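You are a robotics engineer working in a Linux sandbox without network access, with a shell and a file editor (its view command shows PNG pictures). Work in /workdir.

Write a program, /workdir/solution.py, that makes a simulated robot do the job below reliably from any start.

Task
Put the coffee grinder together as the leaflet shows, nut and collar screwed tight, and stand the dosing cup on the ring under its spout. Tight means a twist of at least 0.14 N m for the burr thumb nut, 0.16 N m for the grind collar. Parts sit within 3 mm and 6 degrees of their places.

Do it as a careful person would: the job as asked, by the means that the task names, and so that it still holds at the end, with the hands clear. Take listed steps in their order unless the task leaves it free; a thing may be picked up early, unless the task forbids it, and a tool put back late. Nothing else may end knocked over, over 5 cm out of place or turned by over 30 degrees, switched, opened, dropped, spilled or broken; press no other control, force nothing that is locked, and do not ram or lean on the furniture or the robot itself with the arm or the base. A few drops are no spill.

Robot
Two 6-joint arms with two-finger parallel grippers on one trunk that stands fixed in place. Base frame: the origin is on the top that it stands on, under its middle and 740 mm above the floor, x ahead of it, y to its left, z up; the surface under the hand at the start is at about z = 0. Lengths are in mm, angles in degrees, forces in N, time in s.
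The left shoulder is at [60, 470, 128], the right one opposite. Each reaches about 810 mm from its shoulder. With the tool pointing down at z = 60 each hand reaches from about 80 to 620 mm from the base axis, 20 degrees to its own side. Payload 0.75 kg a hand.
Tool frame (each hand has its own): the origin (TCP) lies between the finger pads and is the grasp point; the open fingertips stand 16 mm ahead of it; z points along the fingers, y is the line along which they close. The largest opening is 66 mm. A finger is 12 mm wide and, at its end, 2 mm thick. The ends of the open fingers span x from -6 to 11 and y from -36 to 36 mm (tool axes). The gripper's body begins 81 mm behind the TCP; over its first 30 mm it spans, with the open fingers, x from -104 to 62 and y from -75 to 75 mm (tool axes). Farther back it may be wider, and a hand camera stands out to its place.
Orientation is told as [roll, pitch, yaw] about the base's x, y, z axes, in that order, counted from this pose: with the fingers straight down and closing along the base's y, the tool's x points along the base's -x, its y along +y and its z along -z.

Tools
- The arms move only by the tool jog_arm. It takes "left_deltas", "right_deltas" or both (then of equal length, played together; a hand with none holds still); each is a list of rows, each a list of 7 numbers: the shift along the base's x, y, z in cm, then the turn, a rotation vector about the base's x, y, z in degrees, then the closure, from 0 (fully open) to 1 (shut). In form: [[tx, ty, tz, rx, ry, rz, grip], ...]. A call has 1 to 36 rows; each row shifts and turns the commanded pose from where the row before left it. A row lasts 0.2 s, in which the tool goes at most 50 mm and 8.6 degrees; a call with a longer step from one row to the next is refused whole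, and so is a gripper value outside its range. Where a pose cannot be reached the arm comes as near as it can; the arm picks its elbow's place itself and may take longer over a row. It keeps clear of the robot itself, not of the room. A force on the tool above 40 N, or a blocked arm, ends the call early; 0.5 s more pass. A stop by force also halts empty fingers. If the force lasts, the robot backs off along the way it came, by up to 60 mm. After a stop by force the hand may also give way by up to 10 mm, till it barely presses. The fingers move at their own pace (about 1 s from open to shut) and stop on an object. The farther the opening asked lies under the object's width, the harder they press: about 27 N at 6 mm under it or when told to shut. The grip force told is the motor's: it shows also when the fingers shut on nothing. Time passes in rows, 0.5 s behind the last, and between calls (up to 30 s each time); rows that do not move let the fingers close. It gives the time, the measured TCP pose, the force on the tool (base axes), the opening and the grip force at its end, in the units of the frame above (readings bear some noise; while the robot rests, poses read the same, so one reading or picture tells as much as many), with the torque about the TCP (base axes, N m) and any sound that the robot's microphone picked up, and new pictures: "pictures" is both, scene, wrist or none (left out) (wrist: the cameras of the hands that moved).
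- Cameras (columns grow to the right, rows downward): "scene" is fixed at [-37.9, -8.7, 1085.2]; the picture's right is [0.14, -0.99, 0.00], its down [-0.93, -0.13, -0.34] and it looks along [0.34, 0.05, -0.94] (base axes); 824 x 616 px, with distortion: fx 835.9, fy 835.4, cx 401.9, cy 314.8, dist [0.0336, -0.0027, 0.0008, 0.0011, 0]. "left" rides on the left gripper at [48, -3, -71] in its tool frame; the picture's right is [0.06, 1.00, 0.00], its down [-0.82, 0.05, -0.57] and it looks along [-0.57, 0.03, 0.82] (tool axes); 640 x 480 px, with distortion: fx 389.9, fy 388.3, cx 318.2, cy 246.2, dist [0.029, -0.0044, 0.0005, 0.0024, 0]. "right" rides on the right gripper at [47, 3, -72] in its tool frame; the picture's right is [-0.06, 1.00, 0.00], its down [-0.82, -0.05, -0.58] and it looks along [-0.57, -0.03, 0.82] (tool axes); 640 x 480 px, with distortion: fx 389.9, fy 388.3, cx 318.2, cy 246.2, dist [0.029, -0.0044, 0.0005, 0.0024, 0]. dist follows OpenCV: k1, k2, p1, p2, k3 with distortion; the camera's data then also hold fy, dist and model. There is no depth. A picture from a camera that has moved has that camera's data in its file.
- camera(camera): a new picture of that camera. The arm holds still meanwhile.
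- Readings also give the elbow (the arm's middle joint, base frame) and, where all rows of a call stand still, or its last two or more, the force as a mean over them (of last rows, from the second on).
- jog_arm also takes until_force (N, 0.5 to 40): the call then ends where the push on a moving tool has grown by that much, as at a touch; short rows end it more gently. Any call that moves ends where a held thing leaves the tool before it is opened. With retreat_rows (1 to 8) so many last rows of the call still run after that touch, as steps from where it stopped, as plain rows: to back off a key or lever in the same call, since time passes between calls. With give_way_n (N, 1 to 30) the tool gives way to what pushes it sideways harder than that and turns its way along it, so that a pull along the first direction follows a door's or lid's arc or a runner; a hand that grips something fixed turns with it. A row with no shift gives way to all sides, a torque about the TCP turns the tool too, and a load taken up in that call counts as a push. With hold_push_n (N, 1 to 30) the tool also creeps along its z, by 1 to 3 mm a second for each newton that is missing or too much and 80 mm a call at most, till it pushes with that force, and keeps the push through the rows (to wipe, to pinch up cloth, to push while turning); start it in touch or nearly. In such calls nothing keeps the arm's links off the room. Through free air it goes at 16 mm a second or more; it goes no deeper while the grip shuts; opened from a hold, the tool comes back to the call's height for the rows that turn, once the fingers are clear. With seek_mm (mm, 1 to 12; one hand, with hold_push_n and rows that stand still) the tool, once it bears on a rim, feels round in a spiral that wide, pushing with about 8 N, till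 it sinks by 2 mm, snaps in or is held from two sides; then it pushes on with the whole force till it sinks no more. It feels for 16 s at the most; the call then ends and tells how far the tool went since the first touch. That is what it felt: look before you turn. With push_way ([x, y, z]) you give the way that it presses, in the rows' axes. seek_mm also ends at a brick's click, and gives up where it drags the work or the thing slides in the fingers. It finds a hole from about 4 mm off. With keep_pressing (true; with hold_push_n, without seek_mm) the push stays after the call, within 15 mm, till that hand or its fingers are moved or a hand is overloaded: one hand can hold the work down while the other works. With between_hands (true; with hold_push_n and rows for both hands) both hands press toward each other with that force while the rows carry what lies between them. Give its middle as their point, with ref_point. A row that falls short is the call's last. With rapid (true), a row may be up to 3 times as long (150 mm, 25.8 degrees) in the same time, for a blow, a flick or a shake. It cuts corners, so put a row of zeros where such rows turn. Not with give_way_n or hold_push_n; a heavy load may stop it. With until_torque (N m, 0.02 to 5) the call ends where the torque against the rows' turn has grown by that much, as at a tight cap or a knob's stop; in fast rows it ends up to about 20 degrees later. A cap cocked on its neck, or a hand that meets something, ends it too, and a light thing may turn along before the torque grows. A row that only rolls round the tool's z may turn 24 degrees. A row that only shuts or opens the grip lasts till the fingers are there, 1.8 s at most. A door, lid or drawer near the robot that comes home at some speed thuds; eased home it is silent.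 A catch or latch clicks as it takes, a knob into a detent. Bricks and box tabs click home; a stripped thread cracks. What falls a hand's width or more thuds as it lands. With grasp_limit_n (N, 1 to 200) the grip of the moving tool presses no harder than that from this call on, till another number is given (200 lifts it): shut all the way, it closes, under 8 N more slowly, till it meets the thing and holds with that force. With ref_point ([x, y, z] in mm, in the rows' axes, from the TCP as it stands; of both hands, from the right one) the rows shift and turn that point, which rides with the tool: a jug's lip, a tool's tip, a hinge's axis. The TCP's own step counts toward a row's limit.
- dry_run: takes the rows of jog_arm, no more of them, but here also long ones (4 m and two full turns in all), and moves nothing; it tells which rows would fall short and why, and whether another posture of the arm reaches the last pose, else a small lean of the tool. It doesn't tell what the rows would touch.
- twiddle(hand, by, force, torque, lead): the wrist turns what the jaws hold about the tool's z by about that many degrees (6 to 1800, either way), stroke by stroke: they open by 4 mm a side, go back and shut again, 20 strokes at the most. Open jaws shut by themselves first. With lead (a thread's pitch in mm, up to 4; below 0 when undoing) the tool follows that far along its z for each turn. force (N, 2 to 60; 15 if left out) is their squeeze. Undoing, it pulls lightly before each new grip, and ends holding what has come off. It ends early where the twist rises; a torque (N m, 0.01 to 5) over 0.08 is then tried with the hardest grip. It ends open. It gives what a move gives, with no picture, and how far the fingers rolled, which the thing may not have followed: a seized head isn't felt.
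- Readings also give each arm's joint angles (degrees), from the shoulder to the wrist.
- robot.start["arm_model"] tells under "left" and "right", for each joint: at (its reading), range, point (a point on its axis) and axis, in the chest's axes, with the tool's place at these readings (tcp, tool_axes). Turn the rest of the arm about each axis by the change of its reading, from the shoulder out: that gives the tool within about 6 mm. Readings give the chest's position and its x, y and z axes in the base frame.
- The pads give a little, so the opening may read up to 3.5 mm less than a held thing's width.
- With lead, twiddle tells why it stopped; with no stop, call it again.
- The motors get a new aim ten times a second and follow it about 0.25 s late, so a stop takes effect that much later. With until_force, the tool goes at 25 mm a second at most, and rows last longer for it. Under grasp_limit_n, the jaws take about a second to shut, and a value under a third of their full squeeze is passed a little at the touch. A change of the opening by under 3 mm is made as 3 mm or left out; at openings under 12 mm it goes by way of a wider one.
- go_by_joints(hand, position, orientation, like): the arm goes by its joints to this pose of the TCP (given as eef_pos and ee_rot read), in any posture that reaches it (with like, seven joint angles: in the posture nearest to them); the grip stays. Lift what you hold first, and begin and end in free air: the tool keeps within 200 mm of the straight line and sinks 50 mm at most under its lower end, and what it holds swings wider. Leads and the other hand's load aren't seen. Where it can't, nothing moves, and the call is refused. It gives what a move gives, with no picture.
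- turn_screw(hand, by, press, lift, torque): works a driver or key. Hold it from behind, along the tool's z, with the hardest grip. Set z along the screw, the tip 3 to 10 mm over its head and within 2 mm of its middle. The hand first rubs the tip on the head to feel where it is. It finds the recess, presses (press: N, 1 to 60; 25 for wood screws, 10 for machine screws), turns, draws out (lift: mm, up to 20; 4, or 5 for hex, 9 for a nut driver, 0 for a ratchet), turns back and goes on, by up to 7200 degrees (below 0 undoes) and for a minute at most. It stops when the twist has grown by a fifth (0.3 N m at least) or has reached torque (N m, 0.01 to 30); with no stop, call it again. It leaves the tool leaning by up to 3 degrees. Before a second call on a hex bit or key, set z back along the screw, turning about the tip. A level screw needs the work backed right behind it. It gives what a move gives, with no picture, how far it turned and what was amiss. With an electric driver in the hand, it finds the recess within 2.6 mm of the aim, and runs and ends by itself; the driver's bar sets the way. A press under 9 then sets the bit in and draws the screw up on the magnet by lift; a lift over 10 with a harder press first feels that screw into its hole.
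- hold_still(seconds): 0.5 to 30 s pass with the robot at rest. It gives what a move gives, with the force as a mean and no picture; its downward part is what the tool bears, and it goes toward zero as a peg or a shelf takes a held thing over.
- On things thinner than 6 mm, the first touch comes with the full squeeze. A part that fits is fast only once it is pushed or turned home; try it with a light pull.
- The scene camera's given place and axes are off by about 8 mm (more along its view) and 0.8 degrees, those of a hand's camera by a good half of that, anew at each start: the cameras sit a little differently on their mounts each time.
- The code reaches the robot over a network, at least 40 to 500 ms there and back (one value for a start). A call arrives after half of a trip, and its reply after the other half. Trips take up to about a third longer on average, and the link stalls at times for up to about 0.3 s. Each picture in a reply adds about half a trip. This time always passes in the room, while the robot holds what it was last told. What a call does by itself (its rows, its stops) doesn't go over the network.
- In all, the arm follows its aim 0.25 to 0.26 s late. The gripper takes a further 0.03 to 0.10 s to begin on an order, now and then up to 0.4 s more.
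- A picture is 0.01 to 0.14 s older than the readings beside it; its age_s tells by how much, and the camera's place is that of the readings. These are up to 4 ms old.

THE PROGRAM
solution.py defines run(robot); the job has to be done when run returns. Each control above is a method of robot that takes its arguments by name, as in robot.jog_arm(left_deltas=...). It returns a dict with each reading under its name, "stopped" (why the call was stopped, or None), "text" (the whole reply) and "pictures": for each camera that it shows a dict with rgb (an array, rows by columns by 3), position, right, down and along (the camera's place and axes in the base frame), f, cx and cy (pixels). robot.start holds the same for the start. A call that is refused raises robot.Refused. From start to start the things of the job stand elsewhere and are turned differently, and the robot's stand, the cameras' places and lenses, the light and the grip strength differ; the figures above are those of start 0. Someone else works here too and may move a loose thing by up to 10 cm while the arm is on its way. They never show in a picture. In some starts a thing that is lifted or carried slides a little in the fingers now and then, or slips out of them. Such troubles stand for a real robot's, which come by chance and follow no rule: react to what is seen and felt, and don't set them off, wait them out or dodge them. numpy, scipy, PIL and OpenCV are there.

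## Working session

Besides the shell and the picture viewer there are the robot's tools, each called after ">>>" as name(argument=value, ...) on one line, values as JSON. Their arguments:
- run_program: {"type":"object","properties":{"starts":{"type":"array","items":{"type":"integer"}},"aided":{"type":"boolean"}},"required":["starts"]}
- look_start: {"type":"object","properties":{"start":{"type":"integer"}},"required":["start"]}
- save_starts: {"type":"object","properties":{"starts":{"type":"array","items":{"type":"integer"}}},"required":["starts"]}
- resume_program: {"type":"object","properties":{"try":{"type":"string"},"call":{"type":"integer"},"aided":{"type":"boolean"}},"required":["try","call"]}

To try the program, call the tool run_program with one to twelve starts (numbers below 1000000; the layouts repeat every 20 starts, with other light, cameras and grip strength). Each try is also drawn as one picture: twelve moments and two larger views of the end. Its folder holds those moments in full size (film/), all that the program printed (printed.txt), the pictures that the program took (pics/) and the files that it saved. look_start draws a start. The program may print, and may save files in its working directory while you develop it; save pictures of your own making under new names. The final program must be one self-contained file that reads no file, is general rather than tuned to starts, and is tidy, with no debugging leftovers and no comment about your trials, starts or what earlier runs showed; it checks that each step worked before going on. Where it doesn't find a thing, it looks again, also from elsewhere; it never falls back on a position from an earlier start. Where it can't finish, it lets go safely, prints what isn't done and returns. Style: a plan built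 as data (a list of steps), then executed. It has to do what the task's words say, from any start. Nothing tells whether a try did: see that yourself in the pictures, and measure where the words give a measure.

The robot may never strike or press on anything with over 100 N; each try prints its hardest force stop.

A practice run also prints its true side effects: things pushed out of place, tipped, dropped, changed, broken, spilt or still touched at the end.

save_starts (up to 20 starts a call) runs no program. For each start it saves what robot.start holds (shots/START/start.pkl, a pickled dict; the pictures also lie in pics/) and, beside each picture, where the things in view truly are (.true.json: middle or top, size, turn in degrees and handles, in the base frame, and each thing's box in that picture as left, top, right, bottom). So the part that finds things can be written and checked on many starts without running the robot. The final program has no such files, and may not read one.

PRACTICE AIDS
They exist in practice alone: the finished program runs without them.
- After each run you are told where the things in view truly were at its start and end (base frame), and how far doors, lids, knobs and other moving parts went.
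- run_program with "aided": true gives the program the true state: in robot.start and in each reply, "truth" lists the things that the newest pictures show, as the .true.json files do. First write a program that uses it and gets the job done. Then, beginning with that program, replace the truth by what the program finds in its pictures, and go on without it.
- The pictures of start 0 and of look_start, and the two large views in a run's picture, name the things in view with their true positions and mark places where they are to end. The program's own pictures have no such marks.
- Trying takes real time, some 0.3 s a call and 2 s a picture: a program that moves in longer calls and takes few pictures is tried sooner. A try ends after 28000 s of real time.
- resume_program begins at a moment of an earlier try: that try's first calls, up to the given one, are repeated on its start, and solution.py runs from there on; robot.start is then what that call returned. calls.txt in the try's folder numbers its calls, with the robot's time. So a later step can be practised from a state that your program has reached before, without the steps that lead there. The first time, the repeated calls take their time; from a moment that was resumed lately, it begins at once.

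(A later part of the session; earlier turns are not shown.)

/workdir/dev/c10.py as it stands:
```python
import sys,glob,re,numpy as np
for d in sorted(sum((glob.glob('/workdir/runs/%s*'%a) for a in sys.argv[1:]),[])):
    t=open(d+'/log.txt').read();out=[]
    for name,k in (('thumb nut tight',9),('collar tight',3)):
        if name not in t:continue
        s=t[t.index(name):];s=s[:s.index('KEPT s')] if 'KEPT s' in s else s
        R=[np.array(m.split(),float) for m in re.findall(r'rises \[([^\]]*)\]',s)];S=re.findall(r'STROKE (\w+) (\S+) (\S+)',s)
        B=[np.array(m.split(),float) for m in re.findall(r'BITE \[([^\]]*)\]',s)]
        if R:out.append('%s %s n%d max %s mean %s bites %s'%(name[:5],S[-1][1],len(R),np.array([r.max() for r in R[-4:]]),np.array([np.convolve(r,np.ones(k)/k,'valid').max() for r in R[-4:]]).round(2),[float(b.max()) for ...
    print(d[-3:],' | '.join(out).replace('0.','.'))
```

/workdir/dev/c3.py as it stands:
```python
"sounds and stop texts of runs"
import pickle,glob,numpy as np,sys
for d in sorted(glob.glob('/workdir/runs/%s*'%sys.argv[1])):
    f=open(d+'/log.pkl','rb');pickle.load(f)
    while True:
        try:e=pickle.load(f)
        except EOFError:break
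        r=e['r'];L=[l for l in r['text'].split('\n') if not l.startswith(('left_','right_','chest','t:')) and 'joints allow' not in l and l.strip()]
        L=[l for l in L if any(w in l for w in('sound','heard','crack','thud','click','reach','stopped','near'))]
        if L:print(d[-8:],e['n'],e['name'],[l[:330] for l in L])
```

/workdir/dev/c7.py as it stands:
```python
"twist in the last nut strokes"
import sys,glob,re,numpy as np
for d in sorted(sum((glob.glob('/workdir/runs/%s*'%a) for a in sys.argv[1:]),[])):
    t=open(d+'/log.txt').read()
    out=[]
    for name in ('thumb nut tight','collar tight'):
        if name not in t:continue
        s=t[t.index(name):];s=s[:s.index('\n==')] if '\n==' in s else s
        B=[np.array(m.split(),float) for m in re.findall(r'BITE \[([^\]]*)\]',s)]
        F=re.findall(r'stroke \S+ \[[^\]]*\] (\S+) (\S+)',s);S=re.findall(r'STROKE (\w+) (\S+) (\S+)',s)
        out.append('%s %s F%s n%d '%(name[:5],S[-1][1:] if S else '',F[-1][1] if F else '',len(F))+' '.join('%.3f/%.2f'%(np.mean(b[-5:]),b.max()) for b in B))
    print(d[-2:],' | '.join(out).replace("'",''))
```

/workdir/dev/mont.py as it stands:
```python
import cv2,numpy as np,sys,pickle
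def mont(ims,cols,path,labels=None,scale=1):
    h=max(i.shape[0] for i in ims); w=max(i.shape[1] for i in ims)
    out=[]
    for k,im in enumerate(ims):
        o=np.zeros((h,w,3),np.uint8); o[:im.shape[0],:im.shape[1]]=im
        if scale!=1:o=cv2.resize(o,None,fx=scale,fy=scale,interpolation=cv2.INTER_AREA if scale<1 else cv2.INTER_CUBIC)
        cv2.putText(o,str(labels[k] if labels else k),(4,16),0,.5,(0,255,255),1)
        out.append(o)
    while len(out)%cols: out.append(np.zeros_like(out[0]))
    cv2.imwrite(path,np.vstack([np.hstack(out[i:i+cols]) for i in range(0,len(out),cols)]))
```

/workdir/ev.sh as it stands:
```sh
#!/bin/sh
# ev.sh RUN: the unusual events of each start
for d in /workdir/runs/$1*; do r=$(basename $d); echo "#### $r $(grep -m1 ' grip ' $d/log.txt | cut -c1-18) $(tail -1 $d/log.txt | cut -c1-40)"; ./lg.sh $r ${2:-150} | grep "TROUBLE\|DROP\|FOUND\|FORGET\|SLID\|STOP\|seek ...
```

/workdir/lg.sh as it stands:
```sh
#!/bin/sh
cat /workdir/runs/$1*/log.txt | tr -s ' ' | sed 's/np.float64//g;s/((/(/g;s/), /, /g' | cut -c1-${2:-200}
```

```bash
cd /workdir; python3 dev/c3.py 039 | head -80; python3 dev/c7.py 039 | head -60; python3 dev/c10.py 039 | head -60
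```

```text
start114 302 jog_arm ['stopped in row 3 (right hand): the force on the tool passed its limit at 40 N (the readings are from after the stop); the commanded pose is now the measured one']
start114 627 jog_arm ["left hand out of reach, approached as far as the arm can: row 17 (row 17: the arm would meet the robot's body; short by 9.0 mm and 3.0 degrees)"]
00 thumb (0.0, 280) F21.7 n10 0.116/0.15 0.100/0.20 0.086/0.15 | colla (0.0, 280) F21.8 n5 0.207/0.24 0.290/0.29
01 thumb (10.0, 184) F21.1 n14 0.136/0.17 0.092/0.16 0.080/0.15 | colla  F n0 
02 thumb  F n0  | colla (20.0, 168) F32.8 n7 0.193/0.25 0.253/0.28
03 thumb (0.0, 280) F19.5 n10 0.114/0.19 0.088/0.14 0.096/0.19 | colla (0.0, 280) F19.9 n5 0.200/0.24 0.245/0.28
04 thumb (0.0, 280) F29.0 n10 0.164/0.20 0.178/0.23 0.188/0.24 | colla (0.0, 280) F29.0 n5 0.210/0.26 0.275/0.29
05 thumb (0.0, 280) F33.4 n10 0.150/0.23 0.310/0.31 0.290/0.29 | colla (0.0, 280) F32.7 n5 0.213/0.25 0.280/0.29
06 thumb (0.0, 280) F31.1 n10 0.130/0.20 0.170/0.24 0.138/0.22 | colla (0.0, 280) F30.8 n5 0.217/0.25 0.310/0.31
10 thumb (20.0, 152) F32.4 n16 0.138/0.21 0.132/0.24 0.160/0.22 | colla (20.0, 144) F33.0 n8 0.207/0.26 0.295/0.32
13 thumb (44.0, 112) F24.8 n21 0.110/0.16 0.156/0.20 0.156/0.19 | colla (44.0, 112) F25.6 n14 0.200/0.24 0.330/0.33
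14 thumb  F n0  | colla (36.0, 144) F32.6 n10 0.207/0.22 0.270/0.28
15 thumb (0.0, 280) F33.7 n10 0.150/0.21 0.168/0.24 0.150/0.23 | colla (0.0, 280) F32.4 n5 0.220/0.26 0.263/0.30
17 thumb (36.0, 128) F24.7 n19 0.120/0.19 0.150/0.19 0.182/0.26 | colla (44.0, 128) F25.0 n10 0.213/0.26 0.200/0.24
100 thumb .0 n4 max [.07 .07 .07 .09] mean [.04 .03 .02 .03] bites [.15, .2, .15] | colla .0 n3 max [.13 .09 .07] mean [.08 .06 .06] bites [.24, .29]
101 thumb 1.0 n3 max [.16 .11 .05] mean [.06 .04 .02] bites [.17, .16, .15] | colla 1.0 n5 max [.06 .06 .07 .05] mean [.03 .03 .03 .04] bites [.3, .27]
102 thumb 1.0 n5 max [.05 .05 .04 .05] mean [.02 .01 .01 .01] bites [.17, .19, .24] | colla 2.0 n4 max [.09 .06 .08 .07] mean [.06 .04 .05 .05] bites [.25, .28]
103 thumb .0 n4 max [.09 .07 .08 .07] mean [.04 .03 .03 .03] bites [.19, .14, .19] | colla .0 n3 max [.1  .1  .09] mean [.08 .07 .05] bites [.24, .28]
104 thumb .0 n3 max [.11 .06 .07] mean [.04 .02 .03] bites [.2, .23, .24] | colla .0 n3 max [.12 .07 .09] mean [.09 .03 .07] bites [.26, .29]
105 thumb .0 n3 max [.09 .07 .08] mean [.05 .02 .03] bites [.23, .31, .29] | colla .0 n3 max [.11 .09 .08] mean [.08 .06 .06] bites [.25, .29]
106 thumb .0 n4 max [.1  .09 .08 .07] mean [.04 .02 .02 .03] bites [.2, .24, .22] | colla .0 n3 max [.09 .08 .1 ] mean [.06 .06 .07] bites [.25, .31]
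110 thumb 2.0 n5 max [.07 .07 .06 .07] mean [.01 .04 .03 .02] bites [.21, .24, .22] | colla 2.0 n5 max [.1  .13 .14 .09] mean [.07 .1  .12 .07] bites [.26, .32]
113 thumb 44.0 n6 max [.07 .11 .08 .08] mean [.03 .04 .03 .05] bites [.16, .2, .19] | colla 44.0 n10 max [.07 .05 .09 .06] mean [.04 .02 .08 .04] bites [.24, .33]
114 thumb 36.0 n5 max [.08 .09 .08 .06] mean [.01 .06 .03 .04] bites [.13, .32, .21] | colla 36.0 n8 max [.06 .07 .07 .09] mean [.05 .03 .06 .04] bites [.22, .28]
115 thumb .0 n4 max [.14 .09 .06 .07] mean [.05 .04 .02 .02] bites [.21, .24, .23] | colla .0 n3 max [.09 .08 .08] mean [.07 .06 .07] bites [.26, .3]
117 thumb 36.0 n6 max [.1  .08 .09 .09] mean [.04 .05 .05 .03] bites [.19, .19, .26] | colla 44.0 n6 max [.09 .11 .07 .09] mean [.07 .08 .05 .06] bites [.26, .24]
```

View /workdir/runs/039_start100/film.png

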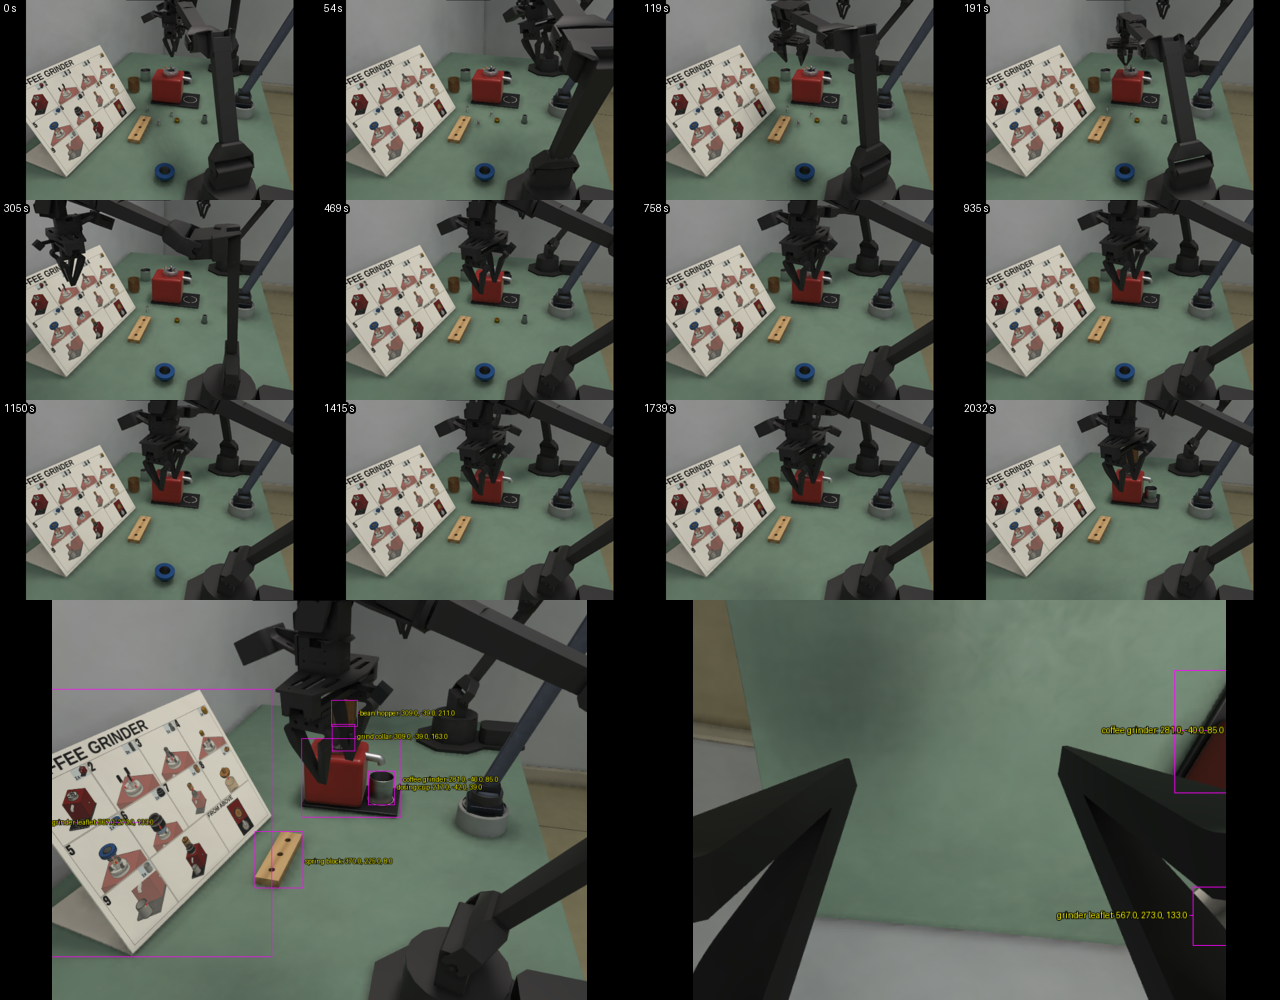

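View /workdir/runs/039_start106/film.png

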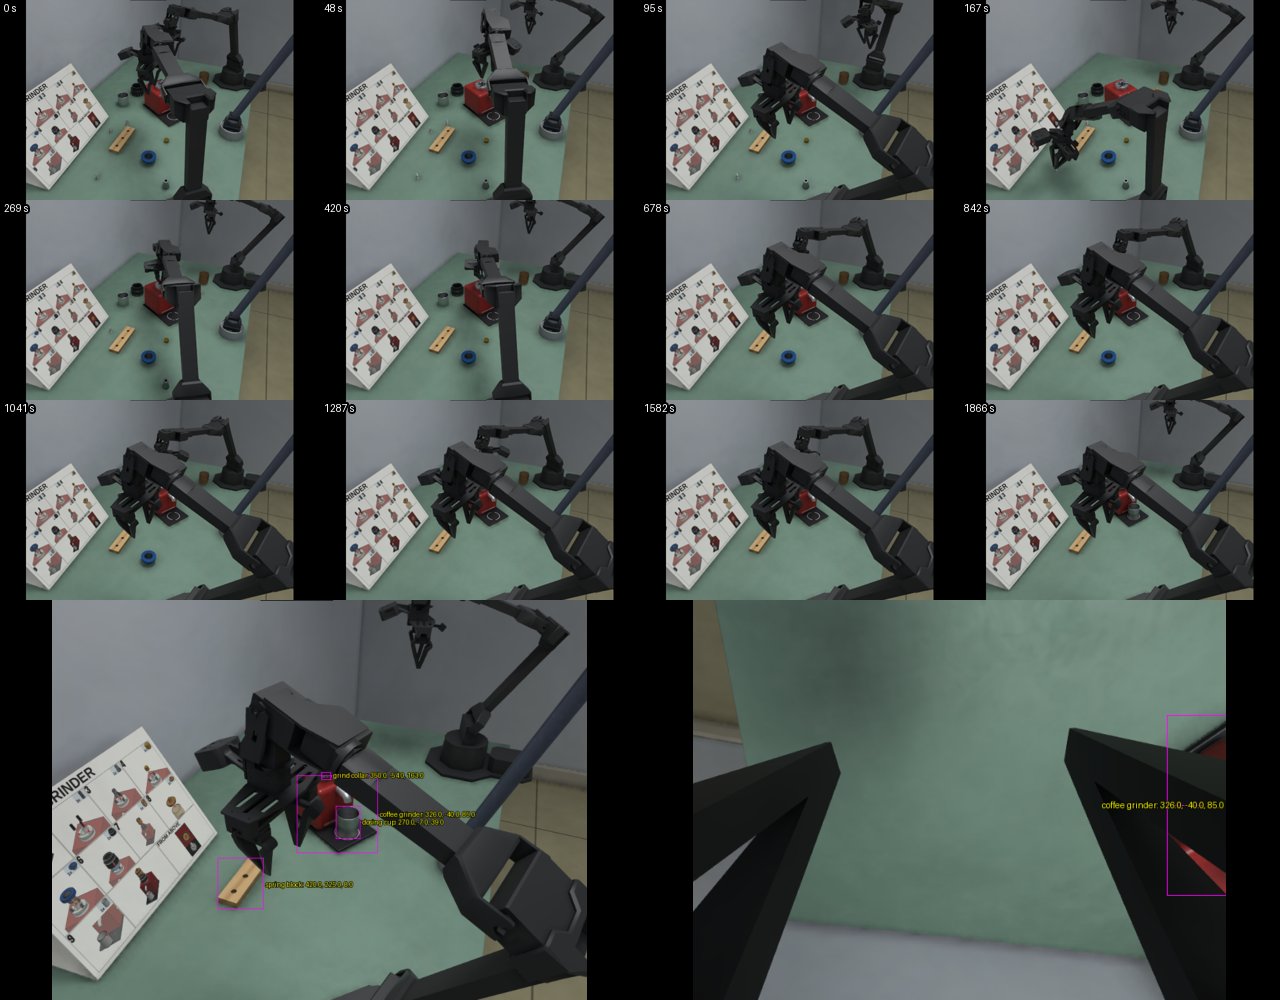

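```bash
cd /workdir; ./ev.sh 039 | tail -n +100; wc -l dev/final_a.py; ls runs/039_start100
```

```text
 SLID collar [ 0. 0. -0.1 1.6] 0.66 0.38
 SLID collar [ 0.1 0.05 -0.7 -1.4 ] 0.49 0.32
STROKE right 0.0 280
 BITE [0.21 0.19 0.25]
 BITE [0.31]
 SLID cup [-0.1 0.05 0.2 0.8 ] 0.72 0.32
#### 039_start110   grip 8.4 33.1  real 2780.6 calls 1083
SET DOWN spring 1 [225. -75. 0.] [0. 0. 1.]
 SLID spring 3 [ 2. -0.35 -4.8 -1. ] 0.25 0.08
 SLID spring 3 [0. 0.05 0. 4.8 ] 0.63 0.5
 SLID thumb nut [ 0.6 -0.1 -0. -1.2] 0.59 0.47
STROKE left 20.0 152
 BITE [0.01 0.02 0.03 0.04 0.06 0.09 0.17 0.16 0.21]
 BITE [0.2 0.15 0.05 0.06 0.16 0.24]
 BITE [0.22 0.21 0.14 0.05 0.18]
 moved [ 0.3 2. -0. -0. 0. 1.47]
 SLID collar [0. 0. 0. 1.6] 0.62 0.21
 SLID collar [-0.3 -0.15 0.5 0.4 ] 0.43 0.26
STROKE left 20.0 144
 BITE [0.17 0.19 0.26]
 BITE [0.27 0.32]
 SLID hopper [ 0. 0.05 -0.4 -0.8 ] 0.24 0.07
 moved [-0.35 0.3 0. -0. -0. 0.04]
 SLID cup [ 0.1 0. -0. -0.4] 0.73 0.62
 SLID cup [ 0.4 0.05 -0.6 -0.8 ] 0.49 0.24
#### 039_start113   grip 8.8 25.2  real 3134.71 calls 1262
SET DOWN spring 2 [240. 15. 0.] [0. 0. 1.]
 SLID thumb nut [-0.6 0.1 -0.7 4.4] 0.37 0.2
STROKE right 44.0 112
 BITE [-0.02 0.05 0.07 0.03 0.05 0.08 0.16 0.13 0.13]
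 BITE [0.18 0.2 0.14 0.12 0.14]
 BITE [0.15 0.14 0.19 0.16 0.14]
 SLID ring burr [ 0.1 0.05 -0.1 3.4 ] 0.57 0.09
 SLID collar [ 0.1 0. 0.2 -1.4] 0.41 0.28
STROKE right 44.0 112
 BITE [0.2 0.16 0.24]
 BITE [0.33]
 moved [-4.25 -1.5 -0.8 -0.72 0.75 -0. ]
 SLID lid [-0.9 -0.05 0. 2. ] 0.41 0.29
 moved [ 2.06 1.29 0. 0. 0. -1.37]
#### 039_start114   grip 8.4 33.1  real 3254.1 calls 1317
SET DOWN spring 2 [375. 60. 0.] [0. 0. 1.]
SET DOWN spring 3 [210. 150. 0.] [0. 0. 1.]
 SLID spring 3 [ 0.1 0.05 -0.6 0. ] 0.72 0.1
 SLID cone burr [-0.1 -0.05 -1.9 1.4 ] 0.65 0.12
 STOP right stopped in row 3 (right hand): the force on the tool passed its limit at 40 N (the readings are from after the stop); the commanded pose i
TROUBLE the right arm stopped: stopped in row 3 (right hand): the force on the tool passed its limit at 40 N (the readings are from after the stop); t
 SLID thumb nut [-0.4 0.1 -0.5 -1.4] 0.68 0.16
 SLID thumb nut [ 1. -0.05 0.2 -2.2 ] 0.36 0.19
STROKE right 36.0 144
 BITE [0.04 0.05 0.06 0.06 0.08 0.13 0.11 0.11 0.11]
 BITE [0.13 0.23 0.27 0.32]
 BITE [0.19 0.14 0.21 0.19]
 STOP left None ["left hand out of reach, approached as far as the arm can: row 17 (row 17: the arm would meet the robot's body; short by 9.0 mm and 3
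TROUBLE the left arm stopped: out of reach 
 moved [ 0.46 -0.17 0. 0. 0. -3.85]
 SLID ring burr [ 0.1 0. -0.1 -0.4] 0.67 0.54
 moved [-0.3 0.18 0. 0. -0. 3.93]
 SLID collar [ 0.1 0. -0.1 -1.4] 0.75 0.55
STROKE right 36.0 144
 BITE [0.2 0.2 0.22]
 BITE [0.26 0.28]
 SLID hopper [ 0.1 0. -0.4 0.4] 0.65 0.5
 SLID lid [-0.8 0. -1.6 6.2] 0.62 -0.05
 moved [-0.23 -1.15 -0. 0. 0. -0.01]
 FORGET cup [ 134.61 -213.14 28.83]
TROUBLE the cup is not where it was 
 FOUND cup [ 58.3 -179.18 29. ] [-0. -0. 1.] 
 SLID cup [ 0.3 0.05 -0.3 0. ] 0.6 0.24
 SLID cup [ 0.1 0.05 0.7 -0.4 ] 0.56 -0.02
#### 039_start115   grip 8.5 33.2  real 2849.48 calls 1118
STROKE right 0.0 280
 BITE [-0.02 -0.01 0.03 0.08 0.12 0.16 0.15 0.11 0.21]
 BITE [0.08 0.14 0.17 0.21 0.24]
 BITE [0.12 0.15 0.08 0.17 0.23]
STROKE right 0.0 280
 BITE [0.16 0.24 0.26]
 BITE [0.23 0.26 0.3 ]
 SLID hopper [-0.1 -0.15 0.3 2. ] 0.33 0.08
 moved [ 0.53 -0.75 -0. 0. 0. 2.51]
 SLID lid [-0.3 -0.05 -0.1 1.2 ] 0.58 0.46
 FORGET cup [ 426.24 -141.26 28.87]
TROUBLE the cup is not where it was 
 FOUND cup [ 394.73 -217.86 28.85] [0. 0.01 1. ] 
 moved [ 0.19 0.13 -0. -0. 0. -0.01]
 SLID cup [ 0.9 0.15 -0.4 0. ] 0.74 0.6
 SLID cup [ 0.3 0. -0. 1.4] 0.7 0.25
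#### 039_start117   grip 8.8 25.2  real 2705.49 calls 1158
 FOUND spring 3 [459.65 167.32 12.91] [-0. 0. 1.] 
SET DOWN spring 1 [165. -30. 0.] [0. 0. 1.]
STROKE right 36.0 128
 BITE [-0.01 0.06 0.07 0.04 0.08 0.1 0.14 0.09 0.19]
 BITE [0.1 0.14 0.19 0.13 0.19]
 BITE [0.12 0.14 0.21 0.26]
 SLID collar [ 0.3 0. -0.1 -1.2] 0.66 0.44
STROKE right 44.0 128
 BITE [0.22 0.16 0.26]
 moved [ 3.61 -1.52 -0.42 -1.89 -0.85 0. ]
 BITE [0.18 0.24 0.18]
 SLID cup [0. 0. 0. 1.6] 0.75 -0.0
2184 dev/final_a.py
calls.txt
film
film.png
log.pkl
log.txt
pics
printed.txt
s1.pkl
s10.pkl
s11.pkl
s12.pkl
s2.pkl
s3.pkl
s4.pkl
s5.pkl
s6.pkl
s7.pkl
s8.pkl
s9.pkl
solution.py
```

```bash
cd /workdir; ls runs/039_start100/pics | grep png | tail -30 | tr '\n' ' '; echo; ls runs/039_start106/pics | grep png | tail -30 | tr '\n' ' '; cat dev/m.py; cat runs/039_start100/printed.txt | tail -5
```

```text
704_right.png 746_right.png 761_right.png 774_right.png 777_left.png 779_left.png 782_left.png 785_left.png 789_left.png 791_left.png 793_left.png 795_right.png 801_left.png 808_left.png 813_left.png 816_right.png 818_right.png 821_right.png 824_right.png 830_right.png 832_right.png 834_right.png 836_left.png 840_right.png 848_right.png 851_right.png 859_right.png 899_right.png 941_right.png 984_right.png 
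666_right.png 676_right.png 689_right.png 692_left.png 694_left.png 697_left.png 699_left.png 704_left.png 706_left.png 708_left.png 710_right.png 713_left.png 719_left.png 721_left.png 726_left.png 729_right.png 731_right.png 735_right.png 737_right.png 740_right.png 742_right.png 744_right.png 746_left.png 749_right.png 755_right.png 758_right.png 767_right.png 806_right.png 849_right.png 894_right.png "m.py RUN zoom file-prefixes... : montage of a run's pictures, upright"
import sys,glob,cv2,numpy as np
sys.path.insert(0,'/workdir/dev')
from mont import mont
run=glob.glob('/workdir/runs/'+sys.argv[1]+'*')[0];z=float(sys.argv[2]);ims=[];L=[]
for k in sys.argv[3:]:
    f=[f for f in sorted(glob.glob(run+'/pics/%03d_*.png'%int(k)))][0];im=cv2.imread(f)[::-1,::-1];H,W=im.shape[:2];w,h=int(W/z/2),int(H/z/2);cy=H//2+(30 if z>1.2 else 0);im=im[cy-h:cy+h,W//2-w:W//2+w]
    ims.append(cv2.resize((255*(im/255.)**.75).astype(np.uint8),(512,384),interpolation=cv2.INTER_CUBIC));L.append(f.split('/')[-1])
mont(ims,3,'/workdir/pics/a.png',labels=L)
done
```

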